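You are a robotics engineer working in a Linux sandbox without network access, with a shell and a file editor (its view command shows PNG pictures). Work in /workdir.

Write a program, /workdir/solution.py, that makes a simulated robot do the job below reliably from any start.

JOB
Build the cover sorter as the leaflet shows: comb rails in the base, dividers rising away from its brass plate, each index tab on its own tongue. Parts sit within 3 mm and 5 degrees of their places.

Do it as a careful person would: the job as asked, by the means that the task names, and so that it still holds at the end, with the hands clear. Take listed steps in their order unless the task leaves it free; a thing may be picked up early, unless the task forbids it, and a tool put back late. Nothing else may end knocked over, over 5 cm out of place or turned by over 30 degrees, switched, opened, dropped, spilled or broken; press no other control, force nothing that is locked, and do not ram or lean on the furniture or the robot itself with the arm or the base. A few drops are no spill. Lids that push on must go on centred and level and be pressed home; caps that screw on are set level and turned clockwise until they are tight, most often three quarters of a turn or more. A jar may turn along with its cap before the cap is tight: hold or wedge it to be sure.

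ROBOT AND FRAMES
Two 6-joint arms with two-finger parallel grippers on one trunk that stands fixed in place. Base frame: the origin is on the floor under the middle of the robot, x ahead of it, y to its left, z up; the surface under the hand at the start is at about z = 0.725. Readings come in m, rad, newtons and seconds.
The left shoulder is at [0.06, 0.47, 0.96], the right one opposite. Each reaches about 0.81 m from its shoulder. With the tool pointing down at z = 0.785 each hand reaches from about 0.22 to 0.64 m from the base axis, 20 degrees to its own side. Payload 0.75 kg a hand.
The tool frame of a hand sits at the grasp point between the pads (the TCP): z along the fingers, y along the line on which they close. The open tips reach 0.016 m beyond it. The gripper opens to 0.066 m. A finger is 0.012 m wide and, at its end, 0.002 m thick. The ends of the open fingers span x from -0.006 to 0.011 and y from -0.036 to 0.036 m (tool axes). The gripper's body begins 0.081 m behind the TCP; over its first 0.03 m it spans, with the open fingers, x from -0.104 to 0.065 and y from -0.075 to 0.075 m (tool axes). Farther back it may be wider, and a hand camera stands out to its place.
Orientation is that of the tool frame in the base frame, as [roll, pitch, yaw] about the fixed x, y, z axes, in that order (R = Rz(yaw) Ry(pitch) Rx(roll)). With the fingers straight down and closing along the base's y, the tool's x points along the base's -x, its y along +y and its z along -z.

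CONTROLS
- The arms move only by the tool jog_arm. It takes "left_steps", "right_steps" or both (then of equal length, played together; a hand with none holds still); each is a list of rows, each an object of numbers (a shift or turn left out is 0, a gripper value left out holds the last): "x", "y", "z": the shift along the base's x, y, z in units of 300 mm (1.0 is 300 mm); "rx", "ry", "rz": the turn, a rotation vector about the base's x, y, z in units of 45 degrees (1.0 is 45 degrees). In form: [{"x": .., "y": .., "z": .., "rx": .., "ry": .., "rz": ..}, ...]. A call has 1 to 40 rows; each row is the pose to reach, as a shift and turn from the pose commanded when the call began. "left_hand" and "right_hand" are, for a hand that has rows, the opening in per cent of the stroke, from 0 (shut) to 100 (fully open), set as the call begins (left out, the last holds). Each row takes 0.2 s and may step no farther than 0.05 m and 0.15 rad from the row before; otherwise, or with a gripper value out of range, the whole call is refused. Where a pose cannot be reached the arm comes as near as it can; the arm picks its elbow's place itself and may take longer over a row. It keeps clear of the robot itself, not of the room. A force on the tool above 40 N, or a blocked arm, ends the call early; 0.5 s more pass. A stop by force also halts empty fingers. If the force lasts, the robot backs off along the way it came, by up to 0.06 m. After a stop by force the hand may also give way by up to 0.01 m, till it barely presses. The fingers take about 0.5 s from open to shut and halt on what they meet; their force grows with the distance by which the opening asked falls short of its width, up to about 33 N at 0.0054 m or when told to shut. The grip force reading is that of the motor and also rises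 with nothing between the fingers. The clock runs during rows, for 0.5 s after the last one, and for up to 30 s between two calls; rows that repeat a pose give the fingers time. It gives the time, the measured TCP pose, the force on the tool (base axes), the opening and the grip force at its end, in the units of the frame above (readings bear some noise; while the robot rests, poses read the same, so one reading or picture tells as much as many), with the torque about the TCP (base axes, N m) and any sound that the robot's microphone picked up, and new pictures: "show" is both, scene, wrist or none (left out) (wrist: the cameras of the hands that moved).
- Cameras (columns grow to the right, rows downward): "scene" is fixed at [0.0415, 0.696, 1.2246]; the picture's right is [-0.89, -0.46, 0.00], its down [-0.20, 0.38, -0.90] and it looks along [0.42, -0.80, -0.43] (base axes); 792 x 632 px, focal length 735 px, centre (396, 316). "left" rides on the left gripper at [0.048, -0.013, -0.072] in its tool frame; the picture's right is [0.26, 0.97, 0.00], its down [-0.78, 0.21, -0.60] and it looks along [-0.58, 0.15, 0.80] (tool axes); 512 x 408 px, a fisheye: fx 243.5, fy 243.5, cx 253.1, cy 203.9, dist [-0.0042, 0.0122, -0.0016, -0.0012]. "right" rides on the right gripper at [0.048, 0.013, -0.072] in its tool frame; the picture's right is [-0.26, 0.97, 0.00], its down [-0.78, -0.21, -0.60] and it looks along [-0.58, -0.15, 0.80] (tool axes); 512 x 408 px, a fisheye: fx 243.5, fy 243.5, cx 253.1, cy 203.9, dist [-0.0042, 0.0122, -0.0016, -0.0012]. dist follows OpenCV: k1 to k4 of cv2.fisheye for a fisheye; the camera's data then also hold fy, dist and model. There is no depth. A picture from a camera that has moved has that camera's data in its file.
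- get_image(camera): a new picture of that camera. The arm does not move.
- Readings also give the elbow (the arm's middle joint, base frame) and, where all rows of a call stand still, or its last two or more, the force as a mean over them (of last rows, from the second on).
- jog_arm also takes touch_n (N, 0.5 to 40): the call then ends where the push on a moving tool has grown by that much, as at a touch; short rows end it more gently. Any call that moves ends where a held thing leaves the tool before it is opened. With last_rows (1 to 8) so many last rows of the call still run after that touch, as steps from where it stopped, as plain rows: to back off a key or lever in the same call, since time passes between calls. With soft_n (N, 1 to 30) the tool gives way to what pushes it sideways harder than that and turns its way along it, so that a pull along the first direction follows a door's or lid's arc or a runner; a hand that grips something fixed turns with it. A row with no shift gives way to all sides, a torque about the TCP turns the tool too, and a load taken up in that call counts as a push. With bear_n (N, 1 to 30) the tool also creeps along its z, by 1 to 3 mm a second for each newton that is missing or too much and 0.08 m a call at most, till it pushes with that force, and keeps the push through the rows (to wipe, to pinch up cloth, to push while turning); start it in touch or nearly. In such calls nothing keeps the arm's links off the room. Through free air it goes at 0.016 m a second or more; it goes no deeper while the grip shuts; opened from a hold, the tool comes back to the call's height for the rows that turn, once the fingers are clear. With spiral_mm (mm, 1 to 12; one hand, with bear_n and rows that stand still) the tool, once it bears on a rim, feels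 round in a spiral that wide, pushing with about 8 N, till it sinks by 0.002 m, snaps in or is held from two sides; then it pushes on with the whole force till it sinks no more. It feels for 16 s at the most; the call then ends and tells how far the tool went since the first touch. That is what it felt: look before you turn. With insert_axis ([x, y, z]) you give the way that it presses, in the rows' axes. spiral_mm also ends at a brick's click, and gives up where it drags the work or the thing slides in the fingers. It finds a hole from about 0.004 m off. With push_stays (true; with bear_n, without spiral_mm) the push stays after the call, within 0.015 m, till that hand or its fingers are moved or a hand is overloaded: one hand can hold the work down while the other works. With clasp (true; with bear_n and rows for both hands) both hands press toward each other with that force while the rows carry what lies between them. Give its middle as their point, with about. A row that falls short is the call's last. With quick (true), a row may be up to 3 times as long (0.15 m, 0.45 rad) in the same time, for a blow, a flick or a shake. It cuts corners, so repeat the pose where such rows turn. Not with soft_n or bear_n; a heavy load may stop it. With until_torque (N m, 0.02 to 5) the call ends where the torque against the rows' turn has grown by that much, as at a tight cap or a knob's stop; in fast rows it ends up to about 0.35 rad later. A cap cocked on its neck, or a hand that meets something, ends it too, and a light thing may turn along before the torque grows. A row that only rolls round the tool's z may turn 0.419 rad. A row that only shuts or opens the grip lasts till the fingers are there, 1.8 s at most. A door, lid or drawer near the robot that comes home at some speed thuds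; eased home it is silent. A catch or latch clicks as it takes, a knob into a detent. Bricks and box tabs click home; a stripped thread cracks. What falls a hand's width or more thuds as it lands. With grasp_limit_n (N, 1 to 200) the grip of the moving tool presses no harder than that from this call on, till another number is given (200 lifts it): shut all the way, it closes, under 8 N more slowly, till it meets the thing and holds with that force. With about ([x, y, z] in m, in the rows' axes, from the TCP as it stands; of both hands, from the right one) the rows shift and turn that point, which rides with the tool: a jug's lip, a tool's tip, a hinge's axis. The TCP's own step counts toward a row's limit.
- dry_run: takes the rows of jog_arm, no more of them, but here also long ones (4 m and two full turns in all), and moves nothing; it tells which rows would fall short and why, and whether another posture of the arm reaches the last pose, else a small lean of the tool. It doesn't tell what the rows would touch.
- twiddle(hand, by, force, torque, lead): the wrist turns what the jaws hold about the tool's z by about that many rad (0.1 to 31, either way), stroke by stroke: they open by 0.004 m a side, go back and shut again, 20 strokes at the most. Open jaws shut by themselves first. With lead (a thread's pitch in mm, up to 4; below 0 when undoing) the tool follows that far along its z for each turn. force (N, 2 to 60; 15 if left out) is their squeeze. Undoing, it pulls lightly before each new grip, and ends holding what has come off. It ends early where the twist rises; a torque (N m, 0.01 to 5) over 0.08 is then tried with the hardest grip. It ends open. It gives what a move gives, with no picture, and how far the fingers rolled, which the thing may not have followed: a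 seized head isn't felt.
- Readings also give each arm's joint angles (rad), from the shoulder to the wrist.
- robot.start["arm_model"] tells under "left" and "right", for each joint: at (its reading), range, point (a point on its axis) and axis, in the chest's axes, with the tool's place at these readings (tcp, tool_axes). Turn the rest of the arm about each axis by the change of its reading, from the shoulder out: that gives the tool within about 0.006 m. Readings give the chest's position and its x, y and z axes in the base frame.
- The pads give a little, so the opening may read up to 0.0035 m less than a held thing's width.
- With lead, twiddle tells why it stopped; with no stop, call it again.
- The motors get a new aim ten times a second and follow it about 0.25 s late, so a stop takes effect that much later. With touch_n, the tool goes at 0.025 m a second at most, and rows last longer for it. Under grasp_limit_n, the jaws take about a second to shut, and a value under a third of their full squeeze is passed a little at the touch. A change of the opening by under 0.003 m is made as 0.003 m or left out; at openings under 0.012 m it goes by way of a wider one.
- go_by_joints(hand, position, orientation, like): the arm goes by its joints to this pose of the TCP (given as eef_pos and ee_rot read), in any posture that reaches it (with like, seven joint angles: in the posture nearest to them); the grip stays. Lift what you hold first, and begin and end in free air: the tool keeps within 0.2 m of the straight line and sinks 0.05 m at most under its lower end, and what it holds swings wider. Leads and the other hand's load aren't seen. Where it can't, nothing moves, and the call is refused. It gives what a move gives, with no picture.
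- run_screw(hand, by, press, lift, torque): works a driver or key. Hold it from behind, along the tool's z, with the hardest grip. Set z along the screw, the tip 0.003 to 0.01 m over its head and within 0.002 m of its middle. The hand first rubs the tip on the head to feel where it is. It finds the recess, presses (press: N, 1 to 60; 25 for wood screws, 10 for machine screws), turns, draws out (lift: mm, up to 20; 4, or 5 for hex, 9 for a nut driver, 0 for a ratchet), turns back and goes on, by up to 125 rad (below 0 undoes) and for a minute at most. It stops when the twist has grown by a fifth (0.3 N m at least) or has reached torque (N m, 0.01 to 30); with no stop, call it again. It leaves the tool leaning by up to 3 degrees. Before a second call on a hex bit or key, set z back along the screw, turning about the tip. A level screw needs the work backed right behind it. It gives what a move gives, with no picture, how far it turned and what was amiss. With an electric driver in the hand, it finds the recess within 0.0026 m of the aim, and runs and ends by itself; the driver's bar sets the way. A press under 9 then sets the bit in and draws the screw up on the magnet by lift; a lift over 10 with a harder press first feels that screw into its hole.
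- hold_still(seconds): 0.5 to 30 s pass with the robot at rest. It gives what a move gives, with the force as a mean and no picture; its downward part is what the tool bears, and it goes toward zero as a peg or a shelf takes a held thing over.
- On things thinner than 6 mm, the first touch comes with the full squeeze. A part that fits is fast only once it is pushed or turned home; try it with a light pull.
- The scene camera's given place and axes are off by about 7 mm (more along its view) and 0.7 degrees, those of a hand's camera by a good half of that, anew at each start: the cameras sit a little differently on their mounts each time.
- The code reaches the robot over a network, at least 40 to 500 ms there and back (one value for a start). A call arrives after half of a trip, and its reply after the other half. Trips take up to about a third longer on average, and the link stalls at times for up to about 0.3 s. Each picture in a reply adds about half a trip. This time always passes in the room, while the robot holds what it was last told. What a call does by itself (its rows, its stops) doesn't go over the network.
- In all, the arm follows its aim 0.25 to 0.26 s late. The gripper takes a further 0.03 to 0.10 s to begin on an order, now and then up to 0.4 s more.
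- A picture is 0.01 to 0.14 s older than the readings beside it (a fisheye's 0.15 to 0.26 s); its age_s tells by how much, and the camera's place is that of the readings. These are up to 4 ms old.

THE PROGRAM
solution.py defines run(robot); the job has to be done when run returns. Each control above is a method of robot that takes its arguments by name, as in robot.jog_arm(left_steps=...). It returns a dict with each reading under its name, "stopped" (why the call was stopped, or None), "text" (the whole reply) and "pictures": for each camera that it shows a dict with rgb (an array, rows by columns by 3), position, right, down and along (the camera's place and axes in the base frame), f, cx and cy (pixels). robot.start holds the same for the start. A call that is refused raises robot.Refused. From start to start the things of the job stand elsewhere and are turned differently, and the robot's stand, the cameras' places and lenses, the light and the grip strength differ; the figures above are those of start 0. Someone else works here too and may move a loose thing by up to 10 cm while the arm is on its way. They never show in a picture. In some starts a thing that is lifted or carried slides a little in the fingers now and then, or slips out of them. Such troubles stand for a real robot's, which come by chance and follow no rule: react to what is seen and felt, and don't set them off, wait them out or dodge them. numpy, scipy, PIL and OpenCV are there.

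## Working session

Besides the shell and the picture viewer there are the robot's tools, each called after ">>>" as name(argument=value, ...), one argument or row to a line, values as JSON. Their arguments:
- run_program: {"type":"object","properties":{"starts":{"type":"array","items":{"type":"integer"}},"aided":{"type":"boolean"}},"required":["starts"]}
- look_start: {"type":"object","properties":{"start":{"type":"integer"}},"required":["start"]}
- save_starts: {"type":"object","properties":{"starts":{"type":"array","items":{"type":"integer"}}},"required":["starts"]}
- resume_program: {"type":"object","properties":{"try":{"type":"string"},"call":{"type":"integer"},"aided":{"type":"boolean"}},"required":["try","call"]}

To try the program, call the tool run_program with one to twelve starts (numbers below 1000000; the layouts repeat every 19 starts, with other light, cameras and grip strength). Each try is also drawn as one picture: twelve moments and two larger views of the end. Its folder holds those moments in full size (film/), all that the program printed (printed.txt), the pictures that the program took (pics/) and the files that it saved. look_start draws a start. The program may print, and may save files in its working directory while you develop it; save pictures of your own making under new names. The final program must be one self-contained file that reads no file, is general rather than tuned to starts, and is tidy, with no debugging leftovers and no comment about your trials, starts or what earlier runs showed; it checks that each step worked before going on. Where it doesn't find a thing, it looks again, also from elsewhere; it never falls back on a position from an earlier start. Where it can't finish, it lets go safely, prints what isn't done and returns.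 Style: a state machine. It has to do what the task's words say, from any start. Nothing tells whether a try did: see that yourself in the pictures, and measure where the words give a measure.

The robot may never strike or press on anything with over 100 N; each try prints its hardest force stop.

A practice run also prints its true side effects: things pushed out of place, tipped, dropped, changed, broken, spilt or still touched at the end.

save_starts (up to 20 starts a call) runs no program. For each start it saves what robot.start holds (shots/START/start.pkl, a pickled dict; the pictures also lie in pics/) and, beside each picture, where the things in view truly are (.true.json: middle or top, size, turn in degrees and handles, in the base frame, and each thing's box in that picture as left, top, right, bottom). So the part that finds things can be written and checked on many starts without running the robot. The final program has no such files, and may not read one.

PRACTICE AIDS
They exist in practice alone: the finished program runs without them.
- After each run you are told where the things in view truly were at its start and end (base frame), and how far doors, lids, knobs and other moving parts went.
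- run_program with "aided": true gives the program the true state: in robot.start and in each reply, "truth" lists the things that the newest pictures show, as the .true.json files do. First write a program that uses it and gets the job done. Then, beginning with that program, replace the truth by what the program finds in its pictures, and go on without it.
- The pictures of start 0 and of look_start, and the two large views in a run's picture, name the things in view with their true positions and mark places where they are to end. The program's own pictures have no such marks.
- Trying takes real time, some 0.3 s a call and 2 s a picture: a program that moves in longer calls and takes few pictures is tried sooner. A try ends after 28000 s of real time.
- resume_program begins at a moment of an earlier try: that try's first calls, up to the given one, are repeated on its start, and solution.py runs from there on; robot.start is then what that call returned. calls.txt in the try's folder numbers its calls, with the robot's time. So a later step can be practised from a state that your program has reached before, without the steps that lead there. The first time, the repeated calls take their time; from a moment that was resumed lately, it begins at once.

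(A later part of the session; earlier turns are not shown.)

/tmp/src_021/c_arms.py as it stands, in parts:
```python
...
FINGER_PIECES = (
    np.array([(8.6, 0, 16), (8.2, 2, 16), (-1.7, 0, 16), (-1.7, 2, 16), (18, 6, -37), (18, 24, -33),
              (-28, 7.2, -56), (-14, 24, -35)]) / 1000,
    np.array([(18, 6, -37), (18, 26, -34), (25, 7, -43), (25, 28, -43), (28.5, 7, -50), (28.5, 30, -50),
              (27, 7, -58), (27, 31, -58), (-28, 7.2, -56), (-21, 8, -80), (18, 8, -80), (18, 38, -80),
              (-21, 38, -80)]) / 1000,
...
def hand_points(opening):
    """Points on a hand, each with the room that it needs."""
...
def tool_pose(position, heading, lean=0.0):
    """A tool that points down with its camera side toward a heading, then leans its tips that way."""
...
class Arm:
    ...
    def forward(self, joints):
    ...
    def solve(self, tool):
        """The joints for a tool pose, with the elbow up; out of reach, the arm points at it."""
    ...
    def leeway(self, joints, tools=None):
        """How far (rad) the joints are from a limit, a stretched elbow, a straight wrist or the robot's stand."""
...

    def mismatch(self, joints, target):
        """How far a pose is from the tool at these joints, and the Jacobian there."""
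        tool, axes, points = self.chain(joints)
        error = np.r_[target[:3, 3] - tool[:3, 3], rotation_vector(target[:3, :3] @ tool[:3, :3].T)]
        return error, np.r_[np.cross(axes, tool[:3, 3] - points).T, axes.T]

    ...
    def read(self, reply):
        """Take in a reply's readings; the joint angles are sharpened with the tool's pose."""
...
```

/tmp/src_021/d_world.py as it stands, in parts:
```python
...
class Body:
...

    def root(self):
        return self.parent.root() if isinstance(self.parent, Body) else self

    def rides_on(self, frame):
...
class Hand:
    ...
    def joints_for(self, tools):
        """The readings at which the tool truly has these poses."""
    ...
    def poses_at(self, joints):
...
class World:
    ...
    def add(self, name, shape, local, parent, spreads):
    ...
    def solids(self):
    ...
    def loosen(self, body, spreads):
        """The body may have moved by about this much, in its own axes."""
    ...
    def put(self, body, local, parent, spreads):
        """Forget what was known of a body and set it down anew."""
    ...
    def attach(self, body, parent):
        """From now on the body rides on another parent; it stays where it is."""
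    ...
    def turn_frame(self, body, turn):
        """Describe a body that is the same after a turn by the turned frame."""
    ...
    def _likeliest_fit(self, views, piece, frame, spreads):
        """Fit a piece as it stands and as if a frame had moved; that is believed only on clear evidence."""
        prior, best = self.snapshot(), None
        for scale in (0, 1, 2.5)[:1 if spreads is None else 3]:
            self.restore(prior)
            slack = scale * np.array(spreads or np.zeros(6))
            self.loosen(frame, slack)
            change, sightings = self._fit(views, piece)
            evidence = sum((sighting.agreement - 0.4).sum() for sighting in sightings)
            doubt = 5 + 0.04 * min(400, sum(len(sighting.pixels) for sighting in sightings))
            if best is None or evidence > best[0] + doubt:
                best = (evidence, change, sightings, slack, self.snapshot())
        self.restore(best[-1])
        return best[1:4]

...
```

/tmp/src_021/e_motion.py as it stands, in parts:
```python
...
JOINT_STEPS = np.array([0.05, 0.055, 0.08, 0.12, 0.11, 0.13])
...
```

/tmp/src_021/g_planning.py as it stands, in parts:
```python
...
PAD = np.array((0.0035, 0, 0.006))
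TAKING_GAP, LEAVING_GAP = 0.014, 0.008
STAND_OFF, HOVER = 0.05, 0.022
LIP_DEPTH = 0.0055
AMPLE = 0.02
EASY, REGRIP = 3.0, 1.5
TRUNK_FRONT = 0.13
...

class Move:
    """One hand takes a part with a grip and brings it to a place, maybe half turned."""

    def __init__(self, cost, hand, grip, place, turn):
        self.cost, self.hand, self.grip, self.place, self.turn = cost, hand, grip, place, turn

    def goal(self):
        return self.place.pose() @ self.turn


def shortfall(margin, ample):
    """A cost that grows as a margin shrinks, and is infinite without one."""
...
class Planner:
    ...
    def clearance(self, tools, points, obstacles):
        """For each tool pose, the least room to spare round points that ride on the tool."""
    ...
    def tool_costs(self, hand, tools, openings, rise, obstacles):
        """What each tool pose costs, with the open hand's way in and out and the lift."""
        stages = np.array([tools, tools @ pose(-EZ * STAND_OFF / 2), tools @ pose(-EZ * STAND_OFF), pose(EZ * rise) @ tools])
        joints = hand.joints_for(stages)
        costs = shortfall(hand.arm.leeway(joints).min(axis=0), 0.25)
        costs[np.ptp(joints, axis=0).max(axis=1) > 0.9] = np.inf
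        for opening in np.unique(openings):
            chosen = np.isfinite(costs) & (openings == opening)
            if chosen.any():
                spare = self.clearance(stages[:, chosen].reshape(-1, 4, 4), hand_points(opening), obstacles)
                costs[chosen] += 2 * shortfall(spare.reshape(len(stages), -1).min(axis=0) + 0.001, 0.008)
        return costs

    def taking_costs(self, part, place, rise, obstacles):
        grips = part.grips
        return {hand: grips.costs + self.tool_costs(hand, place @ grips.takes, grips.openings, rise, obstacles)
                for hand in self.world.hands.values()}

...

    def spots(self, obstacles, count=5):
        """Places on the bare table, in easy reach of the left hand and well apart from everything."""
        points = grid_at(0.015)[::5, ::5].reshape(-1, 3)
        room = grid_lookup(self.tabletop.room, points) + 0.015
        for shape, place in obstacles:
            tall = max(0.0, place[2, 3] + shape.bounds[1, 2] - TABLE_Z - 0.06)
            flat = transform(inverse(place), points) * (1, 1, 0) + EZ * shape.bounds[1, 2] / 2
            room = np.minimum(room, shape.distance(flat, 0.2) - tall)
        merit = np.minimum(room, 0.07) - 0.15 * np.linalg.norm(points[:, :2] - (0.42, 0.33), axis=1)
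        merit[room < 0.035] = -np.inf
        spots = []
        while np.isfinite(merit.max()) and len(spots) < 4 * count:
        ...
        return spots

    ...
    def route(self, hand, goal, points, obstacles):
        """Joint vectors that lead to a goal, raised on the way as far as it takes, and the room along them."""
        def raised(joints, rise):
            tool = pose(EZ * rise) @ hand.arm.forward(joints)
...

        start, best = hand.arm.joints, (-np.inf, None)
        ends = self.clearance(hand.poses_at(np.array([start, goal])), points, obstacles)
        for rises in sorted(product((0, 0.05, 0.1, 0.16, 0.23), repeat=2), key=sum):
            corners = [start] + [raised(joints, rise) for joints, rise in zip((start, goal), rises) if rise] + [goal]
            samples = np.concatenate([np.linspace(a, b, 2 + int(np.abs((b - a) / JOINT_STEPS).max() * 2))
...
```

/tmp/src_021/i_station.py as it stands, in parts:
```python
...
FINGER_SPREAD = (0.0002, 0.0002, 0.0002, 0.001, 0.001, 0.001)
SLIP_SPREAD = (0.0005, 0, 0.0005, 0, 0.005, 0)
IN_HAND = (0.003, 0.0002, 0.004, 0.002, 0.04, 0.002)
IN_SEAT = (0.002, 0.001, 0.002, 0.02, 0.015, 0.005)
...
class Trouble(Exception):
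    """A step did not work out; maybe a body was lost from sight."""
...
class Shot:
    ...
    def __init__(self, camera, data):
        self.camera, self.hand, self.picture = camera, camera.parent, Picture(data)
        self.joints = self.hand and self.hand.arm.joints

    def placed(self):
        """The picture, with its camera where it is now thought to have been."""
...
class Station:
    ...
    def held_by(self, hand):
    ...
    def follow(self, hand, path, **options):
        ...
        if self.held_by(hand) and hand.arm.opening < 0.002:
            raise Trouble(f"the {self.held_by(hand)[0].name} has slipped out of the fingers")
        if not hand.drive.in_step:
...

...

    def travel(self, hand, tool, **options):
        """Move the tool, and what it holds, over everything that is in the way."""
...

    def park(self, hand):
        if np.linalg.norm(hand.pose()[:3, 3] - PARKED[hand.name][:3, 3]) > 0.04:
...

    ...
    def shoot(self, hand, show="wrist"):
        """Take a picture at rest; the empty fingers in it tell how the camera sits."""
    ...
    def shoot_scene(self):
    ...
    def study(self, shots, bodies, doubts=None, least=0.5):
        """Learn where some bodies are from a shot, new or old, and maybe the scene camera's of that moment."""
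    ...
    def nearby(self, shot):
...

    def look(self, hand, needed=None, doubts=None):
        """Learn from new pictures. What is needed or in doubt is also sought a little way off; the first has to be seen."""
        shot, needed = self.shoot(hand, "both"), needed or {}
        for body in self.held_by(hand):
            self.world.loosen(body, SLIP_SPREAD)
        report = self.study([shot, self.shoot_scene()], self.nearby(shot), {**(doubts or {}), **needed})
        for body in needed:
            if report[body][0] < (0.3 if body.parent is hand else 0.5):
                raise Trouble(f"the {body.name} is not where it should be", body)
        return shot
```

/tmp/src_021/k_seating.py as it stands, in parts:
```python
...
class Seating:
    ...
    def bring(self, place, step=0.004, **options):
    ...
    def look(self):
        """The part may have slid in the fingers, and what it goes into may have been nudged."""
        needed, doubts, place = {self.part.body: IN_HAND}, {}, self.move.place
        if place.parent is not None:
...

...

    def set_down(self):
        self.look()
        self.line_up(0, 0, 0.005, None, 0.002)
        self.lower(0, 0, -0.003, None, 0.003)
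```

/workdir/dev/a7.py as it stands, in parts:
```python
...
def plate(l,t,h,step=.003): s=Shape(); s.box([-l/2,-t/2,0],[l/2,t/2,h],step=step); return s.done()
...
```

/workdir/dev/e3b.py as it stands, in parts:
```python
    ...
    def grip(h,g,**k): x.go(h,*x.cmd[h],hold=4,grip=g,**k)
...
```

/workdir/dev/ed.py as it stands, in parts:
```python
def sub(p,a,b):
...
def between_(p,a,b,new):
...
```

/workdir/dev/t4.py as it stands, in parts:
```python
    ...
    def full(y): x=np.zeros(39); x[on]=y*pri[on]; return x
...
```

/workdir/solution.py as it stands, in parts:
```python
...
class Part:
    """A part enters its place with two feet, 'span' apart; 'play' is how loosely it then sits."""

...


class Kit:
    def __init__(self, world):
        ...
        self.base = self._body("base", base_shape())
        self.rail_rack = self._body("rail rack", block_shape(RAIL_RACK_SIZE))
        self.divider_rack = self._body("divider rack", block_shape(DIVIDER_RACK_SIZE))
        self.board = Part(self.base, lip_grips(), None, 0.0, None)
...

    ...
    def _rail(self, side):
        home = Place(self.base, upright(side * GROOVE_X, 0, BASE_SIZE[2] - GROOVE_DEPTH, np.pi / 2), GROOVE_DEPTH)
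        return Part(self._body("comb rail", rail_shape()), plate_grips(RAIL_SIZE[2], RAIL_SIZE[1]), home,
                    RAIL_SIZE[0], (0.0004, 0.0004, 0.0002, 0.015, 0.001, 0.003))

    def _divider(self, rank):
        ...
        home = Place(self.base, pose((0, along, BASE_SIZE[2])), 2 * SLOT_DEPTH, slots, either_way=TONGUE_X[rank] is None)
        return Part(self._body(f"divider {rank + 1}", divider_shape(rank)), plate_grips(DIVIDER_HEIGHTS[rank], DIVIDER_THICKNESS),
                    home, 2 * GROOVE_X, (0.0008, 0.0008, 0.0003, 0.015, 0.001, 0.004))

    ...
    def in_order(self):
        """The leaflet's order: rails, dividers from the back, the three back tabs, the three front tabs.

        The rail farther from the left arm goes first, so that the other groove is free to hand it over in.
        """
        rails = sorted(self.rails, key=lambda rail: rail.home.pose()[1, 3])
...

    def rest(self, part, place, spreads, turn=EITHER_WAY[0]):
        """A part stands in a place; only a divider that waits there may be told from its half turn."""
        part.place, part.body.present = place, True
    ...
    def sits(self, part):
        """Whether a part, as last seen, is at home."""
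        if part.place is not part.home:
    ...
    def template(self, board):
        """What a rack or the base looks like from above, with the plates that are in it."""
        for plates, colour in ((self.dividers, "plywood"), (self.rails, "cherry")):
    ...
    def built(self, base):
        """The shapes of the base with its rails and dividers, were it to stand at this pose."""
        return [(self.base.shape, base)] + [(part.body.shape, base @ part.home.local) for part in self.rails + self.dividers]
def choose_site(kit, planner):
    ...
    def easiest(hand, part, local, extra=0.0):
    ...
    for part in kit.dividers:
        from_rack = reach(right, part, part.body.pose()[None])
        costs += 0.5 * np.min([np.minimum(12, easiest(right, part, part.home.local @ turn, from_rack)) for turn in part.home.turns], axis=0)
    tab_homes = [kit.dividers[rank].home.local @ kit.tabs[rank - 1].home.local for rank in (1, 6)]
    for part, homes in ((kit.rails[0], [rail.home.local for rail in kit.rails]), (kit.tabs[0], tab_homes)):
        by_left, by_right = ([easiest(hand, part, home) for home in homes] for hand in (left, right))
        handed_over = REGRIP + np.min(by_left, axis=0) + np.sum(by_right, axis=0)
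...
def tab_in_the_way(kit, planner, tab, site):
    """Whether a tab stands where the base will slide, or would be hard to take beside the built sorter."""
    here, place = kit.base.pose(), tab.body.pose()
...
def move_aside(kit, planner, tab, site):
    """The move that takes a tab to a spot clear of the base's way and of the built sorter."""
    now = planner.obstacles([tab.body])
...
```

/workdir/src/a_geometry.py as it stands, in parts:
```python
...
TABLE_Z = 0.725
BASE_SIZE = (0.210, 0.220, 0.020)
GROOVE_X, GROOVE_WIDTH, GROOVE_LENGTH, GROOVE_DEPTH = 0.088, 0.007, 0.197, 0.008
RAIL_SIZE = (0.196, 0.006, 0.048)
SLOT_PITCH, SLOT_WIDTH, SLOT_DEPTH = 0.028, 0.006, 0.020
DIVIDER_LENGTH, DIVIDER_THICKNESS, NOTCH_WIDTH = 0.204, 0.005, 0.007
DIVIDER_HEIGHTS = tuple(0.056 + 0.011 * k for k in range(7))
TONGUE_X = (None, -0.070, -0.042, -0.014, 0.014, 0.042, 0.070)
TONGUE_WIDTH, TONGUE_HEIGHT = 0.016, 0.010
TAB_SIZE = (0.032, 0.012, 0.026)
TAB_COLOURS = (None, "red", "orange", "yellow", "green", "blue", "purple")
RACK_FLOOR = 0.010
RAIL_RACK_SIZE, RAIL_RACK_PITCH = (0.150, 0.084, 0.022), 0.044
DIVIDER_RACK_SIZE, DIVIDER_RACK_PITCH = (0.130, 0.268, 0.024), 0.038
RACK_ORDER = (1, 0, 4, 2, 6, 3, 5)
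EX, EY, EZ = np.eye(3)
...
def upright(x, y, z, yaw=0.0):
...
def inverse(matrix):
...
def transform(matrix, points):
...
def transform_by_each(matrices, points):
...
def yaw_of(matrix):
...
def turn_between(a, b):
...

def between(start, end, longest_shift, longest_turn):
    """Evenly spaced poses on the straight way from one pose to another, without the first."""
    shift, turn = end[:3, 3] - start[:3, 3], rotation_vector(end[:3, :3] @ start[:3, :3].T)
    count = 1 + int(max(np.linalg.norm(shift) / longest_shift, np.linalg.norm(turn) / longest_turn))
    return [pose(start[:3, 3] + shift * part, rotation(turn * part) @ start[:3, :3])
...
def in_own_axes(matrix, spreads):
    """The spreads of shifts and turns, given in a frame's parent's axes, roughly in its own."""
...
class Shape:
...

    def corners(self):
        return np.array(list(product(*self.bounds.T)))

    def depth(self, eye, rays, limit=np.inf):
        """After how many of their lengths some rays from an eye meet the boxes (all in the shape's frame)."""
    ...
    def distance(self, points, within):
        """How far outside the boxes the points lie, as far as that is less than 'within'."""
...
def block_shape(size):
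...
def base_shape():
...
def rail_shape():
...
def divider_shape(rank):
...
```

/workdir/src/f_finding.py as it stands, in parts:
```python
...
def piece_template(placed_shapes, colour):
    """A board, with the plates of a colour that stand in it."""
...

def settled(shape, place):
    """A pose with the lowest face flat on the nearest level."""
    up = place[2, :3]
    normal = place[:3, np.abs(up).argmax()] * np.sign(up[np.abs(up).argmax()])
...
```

View /workdir/start0/pics/000_scene.png

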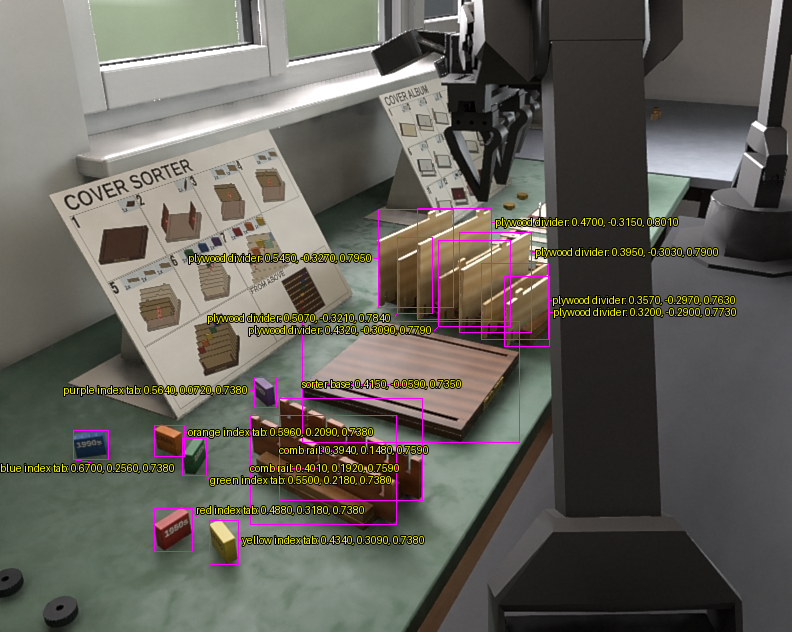

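```bash
cd /workdir && rm -rf /tmp/src_022pre && cp -r src /tmp/src_022pre && cat > /tmp/ed1.py <<'EOF'
exec(open('/workdir/dev/ed.py').read())
# ---- arms
sub('c_arms.py','''    def mismatch(self, joints, target):''','''    def raised(self, joints, rise):
        """The joints with the tool that much higher, and drawn in where it would be out of reach."""
        tool = pose(EZ * rise) @ self.forward(joints)
        wrist = self.wrist(tool)
        allowed = np.sqrt(max(0.58 ** 2 - wrist[2] ** 2, 0.04))
        tool[:2, 3] -= wrist[:2] * max(0, 1 - allowed / np.linalg.norm(wrist[:2]))
        solved = self.solve(tool)
        fits = self.leeway(solved) > -0.04 and np.abs(solved - joints)[3:].max() < 1.2
        return solved if fits else np.r_[solved[:3], joints[3:]]

    def mismatch(self, joints, target):''')
sub('d_world.py','slack = scale * np.array(spreads or np.zeros(6))','slack = np.zeros(6) if spreads is None else scale * np.array(spreads)')
sub('d_world.py','''    def root(self):''','''    def corners(self):
        return transform(self.pose(), self.shape.corners())

    def root(self):''')
between_('f_finding.py','\n\ndef settled(',None,'')
# ---- planner
between_('g_planning.py','EASY, REGRIP','class Move:','''EASY, REGRIP, AWKWARD = 3.0, 1.5, 8.0
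TRUNK_FRONT = 0.13
EITHER_WAY = (np.eye(4), upright(0, 0, 0, np.pi))
ALONG, ACROSS = (0, np.pi), (-np.pi / 2, np.pi / 2)


class Grip:
    """A tool pose in a part's frame, with the width between the pads, a cost, and the gap to leave on the way in.

    A skewed grip is taken with the tool turned about the upright; the part swivels as the jaws shut.
    """

    def __init__(self, tool, width, cost, gap=TAKING_GAP, skew=0.0):
        self.tool, self.width, self.cost, self.gap = tool, width, cost, gap
        self.take = upright(0, 0, 0, skew) @ tool
        self.taking, self.leaving = width + gap, width + min(gap, LEAVING_GAP)


def gather(grips, *names):
    return [np.array([getattr(grip, name) for grip in grips]) for name in names]


def pads_at(point, heading, lean):
    return tool_pose(point, heading, np.radians(lean)) @ pose(-PAD)


def tips_at(point, heading, lean, direction):
    """A tool whose fingertips reach in a direction as far as a point, with their foremost corner there."""
    tool = pads_at((0, 0, 0), heading, lean)
    corners = transform(tool, FINGER_PIECES[0][[0, 2]])
    reach = corners @ direction
    return pose(point - corners[reach > reach.max() - 1e-4].mean(axis=0)) @ tool


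def plate_grips(top, thickness):
    return [Grip(pads_at((x, 0, top - 0.009), heading, lean), thickness, (x / 0.05) ** 2 + ((lean - 20) / 40) ** 2)
            for x, heading, lean in product((np.arange(6) - 2.5) * SLOT_PITCH, ALONG, range(-45, 46, 5))]


def tab_grips():
    """By its faces or by its ends."""
    point, leans = (0, 0, TAB_SIZE[2] - 0.009), range(-55, 56, 5)
    square_on = [Grip(pads_at(point, heading, lean), width, cost + (lean / 35) ** 2)
                 for headings, width, cost in ((ALONG, TAB_SIZE[1], 0), (ACROSS, TAB_SIZE[0], 0.3))
                 for heading, lean in product(headings, leans)]
    skewed = [Grip(pads_at(point, heading, lean), TAB_SIZE[1], 1 + (lean / 35) ** 2 + (skew / 0.35) ** 2, 2 * TAKING_GAP, skew)
              for heading, lean, skew in product(ALONG, leans, (-0.25, 0.25, -0.5, 0.5)) if abs(lean) >= 30]
    return square_on + skewed


def lying_grips(middle, height, width, thickness, steepest, gap):
    """A part that lies on a face is pinched across, with the tool leaning so that it can stand the part up."""
    return [Grip(tips_at((middle, side * 0.3 * thickness, height), heading, side * np.sign(heading) * lean, side * EY), width, AWKWARD, gap)
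            for side, heading, lean in product((-1, 1), ACROSS, range(45, steepest + 1, 5))]


def lip_grips():
    """The base is pinched by the lip between a groove and its side."""
    inner, outer = GROOVE_X + GROOVE_WIDTH / 2, BASE_SIZE[0] / 2
    return [Grip(tips_at((side * (inner + outer) / 2, y, BASE_SIZE[2] - LIP_DEPTH), heading, lean, -EZ), outer - inner,
                 (lean / 25) ** 2 + (y / 0.08) ** 2, NARROW_GAP)
            for side, y, heading, lean in product((-1, 1), np.linspace(-0.08, 0.08, 9), ACROSS, range(-40, 41, 10))]


class Place:
    """Where a part may rest. It first engages 'depth' above that, and is lined up by two supports if given."""

    def __init__(self, parent, local, depth=0.0, supports=(), either_way=True, toll=0.0):
        self.parent, self.local, self.depth, self.supports, self.toll = parent, local, depth, supports, toll
        self.turns = EITHER_WAY if either_way else EITHER_WAY[:1]

    def targets(self, rest=0.0):
        return [(self, turn, rest + self.toll) for turn in self.turns]

    def nominal(self):
        return self.local if self.parent is None else self.parent.pose() @ self.local

    def pose(self):
        if not self.supports:
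            return self.nominal()
        left, right = (transform(body.pose(), point) for body, point in self.supports)
        return upright(*(left + right)[:2] / 2, self.nominal()[2, 3], np.arctan2(*(right - left)[1::-1]))


''')
sub('g_planning.py','TAKING_GAP, LEAVING_GAP = 0.014, 0.008','TAKING_GAP, LEAVING_GAP, NARROW_GAP = 0.014, 0.008, 0.0045')
sub('g_planning.py','''        costs = shortfall(hand.arm.leeway(joints).min(axis=0), 0.25)
''','''        leeway = hand.arm.leeway(joints).min(axis=0)
        costs = shortfall(leeway, 0.25) + 3 * shortfall(leeway, 0.06)
''')
between_('g_planning.py','    def taking_costs(','    def spots(','''    def taking_costs(self, grips, place, rise, obstacles):
        costs, takes, openings = gather(grips, "cost", "take", "taking")
        return {hand: costs + self.tool_costs(hand, place @ takes, openings, rise, obstacles) for hand in self.world.hands.values()}

    def best_move(self, grips, taking, targets, obstacles):
        """The cheapest move to one of the targets, each a place, a turn and what is left to pay from there."""
        best, (tools, openings) = Move(np.inf, None, None, None, None), gather(grips, "tool", "leaving")
        for (place, turn, rest), (hand, costs) in product(targets, taking.items()):
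            total = rest + costs
            open_to = total < best.cost
            if open_to.any():
                total[open_to] += self.tool_costs(hand, place.pose() @ turn @ tools[open_to], openings[open_to],
                                                  place.depth + HOVER, obstacles)
                if total.min() < best.cost:
                    best = Move(total.min(), hand, grips[total.argmin()], place, turn)
        return best

    def cost_from(self, grips, place, turn, targets, obstacles):
        """What it costs to leave a part in a place, grip it anew, and take it on to one of the targets."""
        taking = self.taking_costs(grips, place.pose() @ turn, place.depth + HOVER, obstacles)
        return REGRIP + place.toll + self.best_move(grips, taking, targets, obstacles).cost

    def next_move(self, part, places, seats, spots):
        """The move that takes a part to one of the places, or to a seat or spot where it can be gripped anew."""
        grips, obstacles = part.grips, self.obstacles([part.body])
        taking = self.taking_costs(grips, part.body.pose(), part.place.depth + HOVER, obstacles)
        targets = [target for place in places for target in place.targets()]
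        best = self.best_move(grips, taking, targets, obstacles)
        if best.cost > EASY:
            targets += [(seat, turn, self.cost_from(grips, seat, turn, targets, obstacles))
                        for seat, turn in product(seats, EITHER_WAY) if seat.toll + EASY < best.cost]
            best = self.best_move(grips, taking, targets, obstacles)
        for spot in spots:
            if best.cost < EASY + REGRIP:
                break
            move = self.best_move(grips, taking, spot.targets(), obstacles)
            if move.cost + REGRIP < best.cost:
                move.cost += self.cost_from(grips, spot, move.turn, targets, obstacles)
                best = min(best, move, key=lambda option: option.cost)
        return best

''')
between_('g_planning.py','        def raised(joints, rise):','        start, best = hand.arm.joints','')
sub('g_planning.py','[raised(joints, rise) for','[hand.arm.raised(joints, rise) for')
EOF
python /tmp/ed1.py && sed -n 1,30p dev/dv.py && cat dev/c1.py && grep -h "fit" runs/020_start21/trace.txt | tail -3 && grep -h "fit" runs/020_start26/trace.txt | tail -2 && grep -h "fit" runs/020_start65/trace.txt | tail -2
```

```text
# dev helpers: load src, build a world from truth, overlays
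import glob, pickle, json, sys, time
for _f in sorted(glob.glob('/workdir/src/*.py')): exec(compile(open(_f).read(),_f,'exec'))
sys.path.insert(0,'/workdir/dev')
from mont import mont
np.set_printoptions(precision=4,suppress=True,linewidth=190)
class _Pic(dict):
    def __getitem__(s,k):
        v=dict.__getitem__(s,k); return cv2.imdecode(v,1) if k=='rgb' and v.ndim<3 else v
def load(run):
    f=open(sorted(glob.glob(f'/workdir/runs/{run}*'))[0]+'/log.pkl','rb'); L=[]
    while True:
        try: e=pickle.load(f)
        except Exception: break
        L+=e if isinstance(e,list) else [e]
    for e in L:
        if e[2].get('pictures'): e[2]['pictures']={c:_Pic(p) for c,p in e[2]['pictures'].items()}
    return L
def overlay(w,pic,cam,bodies=None,z=2,mask=True):
    im=cv2.resize(pic.rgb[...,::-1].copy(),None,fx=z,fy=z,interpolation=cv2.INTER_CUBIC)
    if mask:
        cs,_=cv2.findContours(cv2.resize(pic.usable,None,fx=z,fy=z,interpolation=cv2.INTER_NEAREST),cv2.RETR_LIST,cv2.CHAIN_APPROX_SIMPLE); cv2.drawContours(im,cs,-1,(0,0,255),1)
    s=Sighting(pic,cam,bodies if bodies is not None else [b for b in w.solids() if len(b.shape.points)],w.solids(),spacing=5)
    for u in s.pixels: cv2.circle(im,tuple((((u+.5)*z-.5)*8).round().astype(int)),7,(255,255,0),-1,cv2.LINE_AA,3)
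    return im
def rectify(pic,Tc,M,xr,yr,res):
    xs=np.arange(xr[0],xr[1],res); ys=np.arange(yr[1],yr[0],-res)
    P=xs[None,:,None]*EX+ys[:,None,None]*EY
    U=pic.project(transform(inverse(Tc)@M,P)).astype(np.float32)
    return cv2.remap(np.ascontiguousarray(pic.rgb[...,::-1]),U[...,0],U[...,1],cv2.INTER_CUBIC)
exec(open('/workdir/dev/sv.py').read())
def truth_kit(run):
    st,kit,sc=unpack(run); seed=seed_of(run); T=all_things(seed); T1=true_things(seed); w=st.world
    w.put(kit.base,tpose([t for t in T if 'base' in t['name']][0]),None,on_table(.0005,.006)); kit.base.present=True
    for rack,key in((kit.rail_rack,'rail'),(kit.divider_rack,'divider')):
        R=[tpose(t) for t in T1 if key in t['name']]; c=np.mean([d[:3,3] for d in R],0)
        w.put(rack,upright(c[0],c[1],TABLE_Z,yaw_of(R[0])),None,on_table(.0005,.006)); rack.present=True
    for tab in kit.tabs:
        w.put(tab.body,tpose([t for t in T if t['name'].startswith(tab.colour)][0]),None,on_table(.0005,.006)); tab.body.present=True; tab.place=Place(None,tab.body.pose())
    for _ in range(2):
        for shot in sc.shots: st.study([shot],st.nearby(shot))
    return st,kit,sc
if __name__=='__main__':
  out=[]
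  for run in PACKS[int(sys.argv[1])::2]:
    st,kit,sc=truth_kit(run); S=st.world.solids()
    for n,shot in enumerate(sc.shots):
        p=shot.placed(); logs=np.log(p.smooth+8); raw=logs[...,::2]-logs[...,1:2]; ref=(raw-p.tints())[0,0]
        def add(name,face,body,pts,normal=None):
            P=transform(body.pose(),pts); u,seen=p.view(P,S); d=p.eye[:3,3]-P[0]
            if np.linalg.norm(d)>0.5: return
            if normal is not None and (body.pose()[:3,:3]@normal)@d/np.linalg.norm(d)<0.3: return
            if seen.sum()>=max(1,len(pts)//2): out.append((run,n,name,face,np.median(p.lookup(p.smooth,u[seen]),0),ref))
        for tab in kit.tabs:
            add(tab.colour,'top',tab.body,[(x,0,.026) for x in(-.01,-.005,0,.005,.01)],EZ)
            for s in(-1,1):
                add(tab.colour,'face',tab.body,[(x,s*.006,.008) for x in(-.01,-.005,0,.005,.01)],s*EY)
                add(tab.colour,'end',tab.body,[(s*.016,0,z) for z in(.009,.013,.017)],s*EX)
                add('table','top',tab.body,[(0,s*.025,0)],EZ)
        for x in(-.07,0,.07):
            for y in(-.08,0,.08): add('walnut','top',kit.base,[(x+dx,y,.02) for dx in(-.005,0,.005)])
        for r in kit.rails:
            for x in (np.arange(6)-2.5)*SLOT_PITCH: add('cherry','top',r.body,[(x,0,.048)])
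        for k,r in enumerate(kit.dividers):
            for x in (-.056,0,.056): add('plywood','top',r.body,[(x,0,DIVIDER_HEIGHTS[k])])
  pickle.dump(out,open(f'/tmp/c1_{sys.argv[1]}.pkl','wb'))
580 1278       fit base:64/20+s76/98 railR:94/34+s96/99 drack:s100/19 rail:86/18+s88/63 rail:87/33+s90/10 d1:97/84+s95/57 d2:81/109+s92/50 d3:93/120+s94/54 d4:58/131+s96/56 d5:100/77+s97/55 d6:100/86+s95/52 d7:100/88+s93/62 red:s100/16 orange:70/10+s86/15 green:50/59+s90/11 blue:80/36 yellow!:90/64+s86/15
582 1285       fit base:91/1014+s90/640 railR:69/55+s95/99 drack:90/56+s100/25 rail:96/20+s87/62 rail:98/65+s94/19 d1:84/150+s96/64 d2:94/118+s96/50 d3:100/80+s94/54 d4:86/67+s96/57 d5:98/93+s96/60 d6:94/61+s97/52 d7:93/42+s95/62 red:84/32+s100/16 orange:95/23+s86/15 yellow:86/38+s85/14 green:89/46 blue:88/51 purple:94/48
585 1296       fit base:89/1072+s93/657 railR:97/45+s95/99 drack:97/26+s98/61 rail:88/52+s93/62 rail:89/50+s95/21 d1:90/142+s96/64 d2:100/124+s93/50 d3:100/112+s96/54 d4:74/120+s97/56 d5:89/85+s96/60 d6:100/48+s97/56 d7:100/39+s93/61 red:80/35+s100/16 orange:100/28+s86/15 yellow:84/38+s85/14 green:91/36+s93/15 blue:100/18 purple:89/38
609 1288       fit base:92/1000+s93/1183 railR:80/62+s100/143 rail:100/15+s91/142 rail:98/63+s83/73 d1:94/136+s97/88 d2:89/122+s97/79 d3:86/79+s92/84 d4:95/67+s98/94 d5:98/97+s94/92 d6:92/64+s97/101 d7:96/42+s96/93 red:100/33+s92/39 orange:93/32+s100/34 yellow:87/39+s97/25 green:80/42+s90/32 blue:92/51 purple:95/48
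612 1300       fit base:93/918+s92/1266 railR:100/16+s100/143 drack:100/34+s88/111 rail:97/39+s94/143 rail:93/43+s80/73 d1:86/75+s96/88 d2:91/131+s96/79 d3:100/74+s91/84 d4:97/128+s98/94 d5:100/131+s94/92 d6:98/63+s97/103 d7:100/17+s94/111 red:87/39+s89/39 orange:100/29+s100/34 yellow:89/40+s92/25 green:82/39+s93/32 blue:s87/33 purple:s100/33
617 1235       fit base:82/786+s84/923 railR:s100/12 drack:100/71+s89/290 rail:s82/40 rail:93/65+s89/114 d1:100/67+s94/75 d2:100/81+s100/72 d3:58/55+s94/72 d4:97/80+s98/81 d5:93/79+s96/52 d6:19/82+s35/58 d7:100/90+s95/64 red:s100/19 orange:100/9+s90/21 yellow:90/41+s100/16 green:86/44 blue:87/48 purple:90/10+s100/39
620 1246       fit base:87/937+s84/969 railR:97/48+s100/12 drack:96/33+s91/290 rail:87/49+s81/43 rail:94/28+s88/114 d1:99/150+s94/75 d2:99/129+s100/72 d3:54/61+s94/72 d4:98/77+s98/73 d5:97/80+s98/78 d6:36/80+s41/67 d7:100/65+s95/60 red:89/38+s100/19 orange:100/29+s87/16 yellow:82/40+s94/17 green:92/26+s90/31 blue:s64/28 purple:s100/11
```

```bash
cd /workdir && cat > src/h_kit.py <<'EOF'


# --------------------------------------------------------------------------------------
# The kit in the world: its parts, where they are, and where they belong
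# --------------------------------------------------------------------------------------
SHIFT_ALLOWED, TURN_ALLOWED = 0.003, np.radians(5)
IN_RACK = (0.001, 0.001, 0.0003, 0.008, 0.001, 0.004)


class Part:
    """A part enters its place with two feet, 'span' apart; 'play' is how loosely it then sits."""

    def __init__(self, body, colour, grips=(), home=None, span=0.0, play=None):
        self.body, self.colour, self.grips, self.home, self.span, self.play = body, colour, grips, home, span, play
        self.is_tab = colour in TAB_COLOURS
        self.place = self.slot = self.lost_at = None


class Kit:
    def __init__(self, world):
        self.world = world
        self.base = self._body("base", base_shape())
        self.racks = (self._body("rail rack", block_shape(RAIL_RACK_SIZE)), self._body("divider rack", block_shape(DIVIDER_RACK_SIZE)))
        self.board = Part(self.base, "walnut")
        self.rails = [self._rail(side) for side in (-1, 1)]
        self.dividers = [self._divider(rank) for rank in range(7)]
        self.tabs = [self._tab(rank) for rank in range(1, 7)]
        for k, rail in enumerate(self.rails):
            self._pack(rail, self.racks[0], (k - 0.5) * RAIL_RACK_PITCH)
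        for k, rank in enumerate(RACK_ORDER):
            self._pack(self.dividers[rank], self.racks[1], (k - 3) * DIVIDER_RACK_PITCH)

    def _pack(self, part, rack, across):
        part.slot = Place(rack, pose((0, across, RACK_FLOOR)), rack.shape.bounds[1, 2] - RACK_FLOOR, toll=EASY)
        self.rest(part, part.slot, IN_RACK)

    def _body(self, name, shape):
        return self.world.add(name, shape, np.eye(4), None, np.full(6, 0.001))

    def _rail(self, side):
        (length, thickness, top), end_tooth = RAIL_SIZE, RAIL_SIZE[0] / 2 - 3 * SLOT_PITCH - SLOT_WIDTH / 2
        grips = plate_grips(top, thickness)
        for end in (-1, 1):
            grips += lying_grips(end * (length - end_tooth) / 2, top - 0.006, end_tooth, thickness, 65, NARROW_GAP)
        home = Place(self.base, upright(side * GROOVE_X, 0, BASE_SIZE[2] - GROOVE_DEPTH, np.pi / 2), GROOVE_DEPTH)
        return Part(self._body("comb rail", rail_shape()), "cherry", grips, home, length, (0.0004, 0.0004, 0.0002, 0.015, 0.001, 0.003))

    def _divider(self, rank):
        along, top, tongue = (rank - 3) * SLOT_PITCH, DIVIDER_HEIGHTS[rank], TONGUE_X[rank]
        grips = plate_grips(top, DIVIDER_THICKNESS)
        if tongue is not None:
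            grips += lying_grips(tongue, top + 0.8 * TONGUE_HEIGHT, TONGUE_WIDTH, DIVIDER_THICKNESS, 55, TAKING_GAP)
        slots = [(rail.body, (along, 0, RAIL_SIZE[2] - SLOT_DEPTH)) for rail in self.rails]
        home = Place(self.base, pose((0, along, BASE_SIZE[2])), 2 * SLOT_DEPTH, slots, either_way=tongue is None)
        return Part(self._body(f"divider {rank + 1}", divider_shape(rank)), "plywood", grips, home, 2 * GROOVE_X,
                    (0.0008, 0.0008, 0.0003, 0.015, 0.001, 0.004))

    def _tab(self, rank):
        colour, grips = TAB_COLOURS[rank], tab_grips() + lying_grips(0, 0.012, TAB_SIZE[0], TAB_SIZE[1], 135, TAKING_GAP)
        home = Place(self.dividers[rank].body, pose((TONGUE_X[rank], 0, DIVIDER_HEIGHTS[rank])), TONGUE_HEIGHT)
        return Part(self._body(f"{colour} tab", block_shape(TAB_SIZE)), colour, grips, home, 0.0, (0.0004, 0.0004, 0.0003, 0.02, 0.01, 0.03))

    def in_order(self):
        """The leaflet's order: rails, dividers from the back, the three back tabs, the three front tabs.

        The rail farther from the left arm goes first, so that the other groove is free to hand it over in.
        """
        rails = sorted(self.rails, key=lambda rail: rail.home.pose()[1, 3])
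        return rails + self.dividers[::-1] + self.tabs[3:] + self.tabs[:3]

    def to_do(self):
        return [part for part in self.in_order() if not self.sits(part)]

    def plates_in(self, board):
        return [part for part in self.rails + self.dividers if part.body.parent is board]

    def loose_tabs(self):
        return [tab for tab in self.tabs if tab.lost_at is None and tab.body.parent in (None, self.base)]

    def rest(self, part, place, spreads, turn=EITHER_WAY[0]):
        """A part stands in a place; only a divider that waits there may be told from its half turn."""
        part.place, part.body.present = place, True
        self.world.put(part.body, place.local @ turn if part in self.dividers[1:] else place.local, place.parent, spreads)

    def lose(self, part):
        self.world.attach(part.body, None)
        part.place, part.lost_at, part.body.present = None, part.body.pose(), False

    def regain(self, part):
        """A part that was found stands in a seat, or else lies loose."""
        part.place, part.lost_at = Place(None, part.body.pose(), 0.0 if part.is_tab else part.home.depth), None
        for seat, turn in product([part.home] + self.free_seats(part), EITHER_WAY):
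            off = inverse(seat.pose() @ turn) @ part.body.pose()
            leeway = (0.03 if seat.parent in self.racks else 0.003, 0.003, 0.003)
            if (np.abs(off[:3, 3]) < leeway).all() and turn_between(off, np.eye(4)) < 2 * TURN_ALLOWED:
                part.place = seat
                self.world.attach(part.body, seat.parent)
                if part not in self.dividers[1:]:
                    self.world.turn_frame(part.body, turn)
                return

    def sits(self, part):
        """Whether a part, as last seen, is at home."""
        if part.place is not part.home:
            return False
        middle = pose(part.body.shape.bounds.mean(axis=0))
        offs = [inverse(part.home.local @ turn @ middle) @ part.body.local @ middle for turn in part.home.turns]
        return any(np.linalg.norm(off[:3, 3]) < SHIFT_ALLOWED and turn_between(off, np.eye(4)) < TURN_ALLOWED for off in offs)

    def template(self, board):
        """What a rack or the base looks like from above, with the plates that are in it."""
        plates = self.plates_in(board)
        colour = plates[-1].colour if plates else self.board.colour
        return piece_template([(board.shape, np.eye(4))] + [(part.body.shape, part.body.local) for part in plates
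                                                            if part.colour == colour], colour)

    def free_seats(self, part):
        """The empty seats and rack slots of a part's fellows, in which it can wait to be gripped anew."""
        fellows = next(group for group in (self.rails, self.dividers, self.tabs) if part in group)
        seats = [fellow.home for fellow in fellows if fellow.home.parent.rides_on(self.base)]
        seats += [fellow.slot for fellow in fellows if fellow.slot and fellow.slot.parent.present]
        taken = [fellow.place for fellow in fellows if fellow.place and fellow.place.parent] + [part.home]
        return [seat for seat in seats if seat not in taken]

    def apart_from_sorter(self, planner):
        return planner.obstacles([body for body in self.world.solids() if body.rides_on(self.base)])

    def built(self, base):
        """The shapes of the base with its rails and dividers, were it to stand at this pose."""
        return [(self.base.shape, base)] + [(part.body.shape, base @ part.home.local) for part in self.rails + self.dividers]


# --------------------------------------------------------------------------------------
# Siting: the base is slid to where the arms reach all its seats
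# --------------------------------------------------------------------------------------
def free_sites(kit, planner):
    """The poses to which the base can slide straight, tabs aside, and the room round it there."""
    here, outline = kit.base.pose(), kit.base.shape.points[kit.base.shape.strides >= 0.008]
    outline = outline[(outline[:, 2] > BASE_SIZE[2] - 0.001) & (np.abs(outline[:, :2]).max(axis=1) > 0.104)]
    sites = np.array([upright(here[0, 3] + 0.015 * ahead, here[1, 3] + 0.012 * aside, TABLE_Z, yaw_of(here) + 0.1 * turn)
                      for ahead, aside, turn in product(range(-16, 9), range(-6, 7), range(-2, 3))])
    front = transform_by_each(sites, outline)[..., 0].min(axis=1)
    sites = sites[front > min(planner.tabletop.edge, transform(here, outline)[:, 0].min() - 0.001)]
    obstacles = planner.obstacles([kit.base] + [part.body for part in kit.tabs + kit.plates_in(kit.base)])
    points = np.c_[outline, np.zeros(len(outline))]
    least = min(0.008, planner.clearance(here[None], points, obstacles)[0] - 0.001)
    for share in (0.25, 0.5, 0.75, 1.0):
        room = planner.clearance(here + share * (sites - here), points, obstacles)
        sites, room = sites[room > least], room[room > least]
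    return sites, room


def choose_site(kit, planner):
    """The site at which what is left to do is easiest; a base with plates in it is slid only if it has to be."""
    def reach(hand, part, places, extra=0.0):
        costs, tools = gather([grip for grip in part.grips if grip.cost < AWKWARD], "cost", "tool")
        tools = places[:, None] @ tools
        return extra + (0 if len(places) == 1 else costs) + shortfall(hand.arm.leeway(hand.arm.solve(tools), tools) - 0.04, 0.25)

    (sites, room), to_do, here = free_sites(kit, planner), kit.to_do(), kit.base.pose()
    left, right = planner.world.hands["left"], planner.world.hands["right"]
    costs = shortfall(room, AMPLE)
    for part in (part for part in kit.dividers if part in to_do):
        from_rack = reach(right, part, part.body.pose()[None])
        costs += 0.5 * np.minimum(12, np.min([reach(right, part, sites @ part.home.local @ turn, from_rack)
                                              for turn in part.home.turns], axis=(0, 2)))
    rail_homes = [rail.home.local for rail in kit.rails if rail in to_do]
    tab_homes = [divider.home.local @ tab.home.local for divider, tab in zip(kit.dividers[1:], kit.tabs) if tab in to_do]
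    for part, homes in ((kit.rails[0], rail_homes), (kit.tabs[0], tab_homes[:1] + tab_homes[1:][-1:])):
        if homes:
            by_left, by_right = ([reach(hand, part, sites @ home).min(axis=1) for home in homes] for hand in (left, right))
            handed_over = REGRIP + np.min(by_left, axis=0) + np.sum(by_right, axis=0)
            costs += np.minimum(50, np.min(by_left, axis=0) + np.minimum(np.max(by_left, axis=0), handed_over))
    slide = np.linalg.norm(sites[:, :2, 3] - here[:2, 3], axis=1) + 0.2 * np.linalg.norm(sites[:, :2, 0] - here[:2, 0], axis=1)
    return sites[np.argmin(costs + 3 * slide + (EASY if kit.plates_in(kit.base) else 0.6) * (slide > 0.001))]


def slide_toward(kit, planner, site):
    """The move that slides the base to a site or part of the way, by a lip or else by a low plate."""
    here, grips = kit.base.pose(), lip_grips()
    for part in kit.plates_in(kit.base)[:3]:
        grips += [Grip(part.body.local @ grip.tool, grip.width, grip.cost + 40 * grip.tool[2, 3]) for grip in part.grips if grip.cost < 2.2]
    taking = planner.taking_costs(grips, here, 0.0, planner.obstacles([kit.base]))
    targets = [(Place(None, place, -HOVER), np.eye(4), 4.0 * thirds_left)
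               for thirds_left, place in enumerate(between(here, site, np.inf, np.inf, 3)[::-1])]
    return planner.best_move(grips, taking, targets, kit.apart_from_sorter(planner))


def tab_in_the_way(kit, planner, tab, site):
    """Whether a tab stands where the base will slide, or would be hard to take beside the built sorter."""
    outline = transform(tab.body.pose(), tab.body.shape.points)
    if any(kit.base.shape.distance(transform(inverse(step), outline), 0.02).min() < 0.015
           for step in between(kit.base.pose(), site, 0.01, 0.05)):
        return True
    now = planner.obstacles([tab.body])
    later = planner.obstacles([tab.body, kit.base] + [part.body for part in kit.plates_in(kit.base)]) + kit.built(site)
    before, after = (min(costs.min() for costs in planner.taking_costs(tab.grips, tab.body.pose(), HOVER, obstacles).values())
                     for obstacles in (now, later))
    return after > before + 0.5


def move_aside(kit, planner, tab, site):
    """The move that takes a tab to a spot clear of the base's way and of the built sorter."""
    now = planner.obstacles([tab.body])
    way = [(kit.base.shape, step) for step in between(kit.base.pose(), site, 0.03, 0.1)]
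    bare = len(kit.plates_in(kit.base)) <= len(kit.rails)
    on_base = [Place(kit.base, upright(0, 0, BASE_SIZE[2], yaw)) for yaw in np.arange(4) * np.pi / 4 if bare]
    return planner.next_move(tab, planner.spots(now + way + kit.built(site), 2), on_base, [])
EOF
cat > /tmp/ed2.py <<'EOF'
exec(open('/workdir/dev/ed.py').read())
sub('a_geometry.py','def between(start, end, longest_shift, longest_turn):','def between(start, end, longest_shift, longest_turn, fewest=1):')
sub('a_geometry.py','count = 1 + int(max(np.linalg.norm(shift) / longest_shift, np.linalg.norm(turn) / longest_turn))','count = max(fewest, 1 + int(max(np.linalg.norm(shift) / longest_shift, np.linalg.norm(turn) / longest_turn)))')
sub('h_kit.py','''    def reach(hand, part, places, extra=0.0):
        costs, tools = gather([grip for grip in part.grips if grip.cost < AWKWARD], "cost", "tool")
        tools = places[:, None] @ tools
        return extra + (0 if len(places) == 1 else costs) + shortfall(hand.arm.leeway(hand.arm.solve(tools), tools) - 0.04, 0.25)
''','''    def easiest(hand, part, home, start=None):
        """For each site, the cost of the best grip for a seat, and if given for a start as well."""
        total, tools = gather([grip for grip in part.grips if grip.cost < AWKWARD], "cost", "tool")
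        for held in [(sites @ home)[:, None] @ tools] + ([] if start is None else [start @ tools]):
            total = total + shortfall(hand.arm.leeway(hand.arm.solve(held), held) - 0.04, 0.25)
        return total.min(axis=1)
''')
sub('h_kit.py','''        from_rack = reach(right, part, part.body.pose()[None])
        costs += 0.5 * np.minimum(12, np.min([reach(right, part, sites @ part.home.local @ turn, from_rack)
                                              for turn in part.home.turns], axis=(0, 2)))
''','''        from_rack = [easiest(right, part, part.home.local @ turn, part.body.pose()) for turn in part.home.turns]
        costs += 0.5 * np.minimum(12, np.min(from_rack, axis=0))
''')
sub('h_kit.py','[reach(hand, part, sites @ home).min(axis=1) for home in homes]','[easiest(hand, part, home) for home in homes]')
# ---- station
between_('i_station.py','    def travel(','    def park(','''    def outline(self, hand, opening=0.0):
        """Points on a hand and on what it holds, in the tool's frame, each with the room that it needs."""
        held = [transform(body.local, body.shape.points[body.shape.strides >= 0.004]) for body in self.held_by(hand)]
        return np.concatenate([hand_points(max(hand.arm.opening, opening))] + [np.c_[points, np.full(len(points), 0.002)] for points in held])

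    def travel(self, hand, tool, **options):
        """Move the tool, and what it holds, over everything that is in the way."""
        corners, room = self.planner.route(hand, hand.joints_for(tool), self.outline(hand, options.get("opening", 0)),
                                           self.planner.obstacles(self.held_by(hand)))
        if room < -AMPLE:
            raise Trouble(f"the {hand.name} hand has no free way")
        path = [hand.arm.joints]
        for corner in corners:
            start = path[-1]
            shares = np.linspace(0, 1, 3 + int(1.3 * np.abs((corner - start) / JOINT_STEPS).max()))[1:]
            path += [start + (corner - start) * share * share * (3 - 2 * share) for share in shares]
        self.follow(hand, path[1:], **options)

    def descend_on(self, board, hand, tool, **options):
        """Travel to a pose among what stands on a board, after a look from above it: the board may have been moved."""
        top = max((body.corners()[:, 2].max() for body in self.world.solids() if body.rides_on(board)), default=TABLE_Z)
        rise = top - transform(tool, self.outline(hand)[:, :3])[:, 2].min()
        if rise > 0:
            self.travel(hand, hand.poses_at(hand.arm.raised(hand.joints_for(tool), rise + 0.01)), **options)
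            self.look(hand)
        self.travel(hand, tool, **options)

''')
between_('i_station.py','    def look(',None,'''    def look(self, hand, needed=None, doubts=None):
        """Learn from new pictures. What is needed or in doubt is also sought a little way off; the first has to be seen.

        A laden board that is in plain view has to fit, too.
        """
        shot, needed = self.shoot(hand, "both"), needed or {}
        for body in self.held_by(hand):
            self.world.loosen(body, in_own_axes(body.local, SLIP_SPREAD))
        shot.report = self.study([shot, self.shoot_scene()], self.nearby(shot), {**(doubts or {}), **needed})
        boards = [body.root() for body in self.world.solids() if body.root() is not body]
        for body, (share, count) in sorted(shot.report.items(), key=lambda entry: entry[0].slots.start):
            least = 0.4 * (body in boards and count >= 100) if body not in needed else 0.3 if body.parent is hand else 0.5
            if share < least:
                raise Trouble(f"the {body.name} is not where it should be", body)
        return shot
''')
sub('i_station.py','''        self.joints = self.hand and self.hand.arm.joints
''','''        self.joints = self.hand and self.hand.arm.joints
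        self.report = {}
''')
sub('i_station.py','''            raise Trouble(f"the {self.held_by(hand)[0].name} has slipped out of the fingers")''','''            body = self.held_by(hand)[0]
            raise Trouble(f"the {body.name} has slipped out of the fingers", body)''')
sub('i_station.py','''SLIP_SPREAD = (0.0005, 0, 0.0005, 0, 0.005, 0)
IN_HAND =''','''# How a held part may move, in the tool's axes: between two looks, as the jaws shut, and when it slides.
SLIP_SPREAD = (0.0005, 0, 0.0005, 0, 0.005, 0)
GRASP_SPREAD = (0.0007, 0.003, 0.0003, 0.03, 0.005, 0.02)
IN_HAND =''')
# ---- seating
sub('k_seating.py','''        needed, doubts, place = {self.part.body: IN_HAND}, {}, self.move.place''','''        needed, doubts, place = {self.part.body: in_own_axes(self.part.body.local, IN_HAND)}, {}, self.move.place''')
between_('k_seating.py','    def set_down(',None,'''    def set_down(self):
        for height in (0.005, 0.005):
            self.bring(pose(EZ * height) @ self.move.goal())
        for height in (0.002, -0.001, -0.003):
            if (self.part.body.pose() - self.move.goal())[2, 3] < height + 0.0065:
                self.bring(pose(EZ * height) @ self.move.goal(), 0.002, steady=True)
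''')
EOF
python /tmp/ed2.py; grep -n "ERR\|CHOOSE" runs/020_start21/trace.txt | grep -c "home False"
```

```text
2
```

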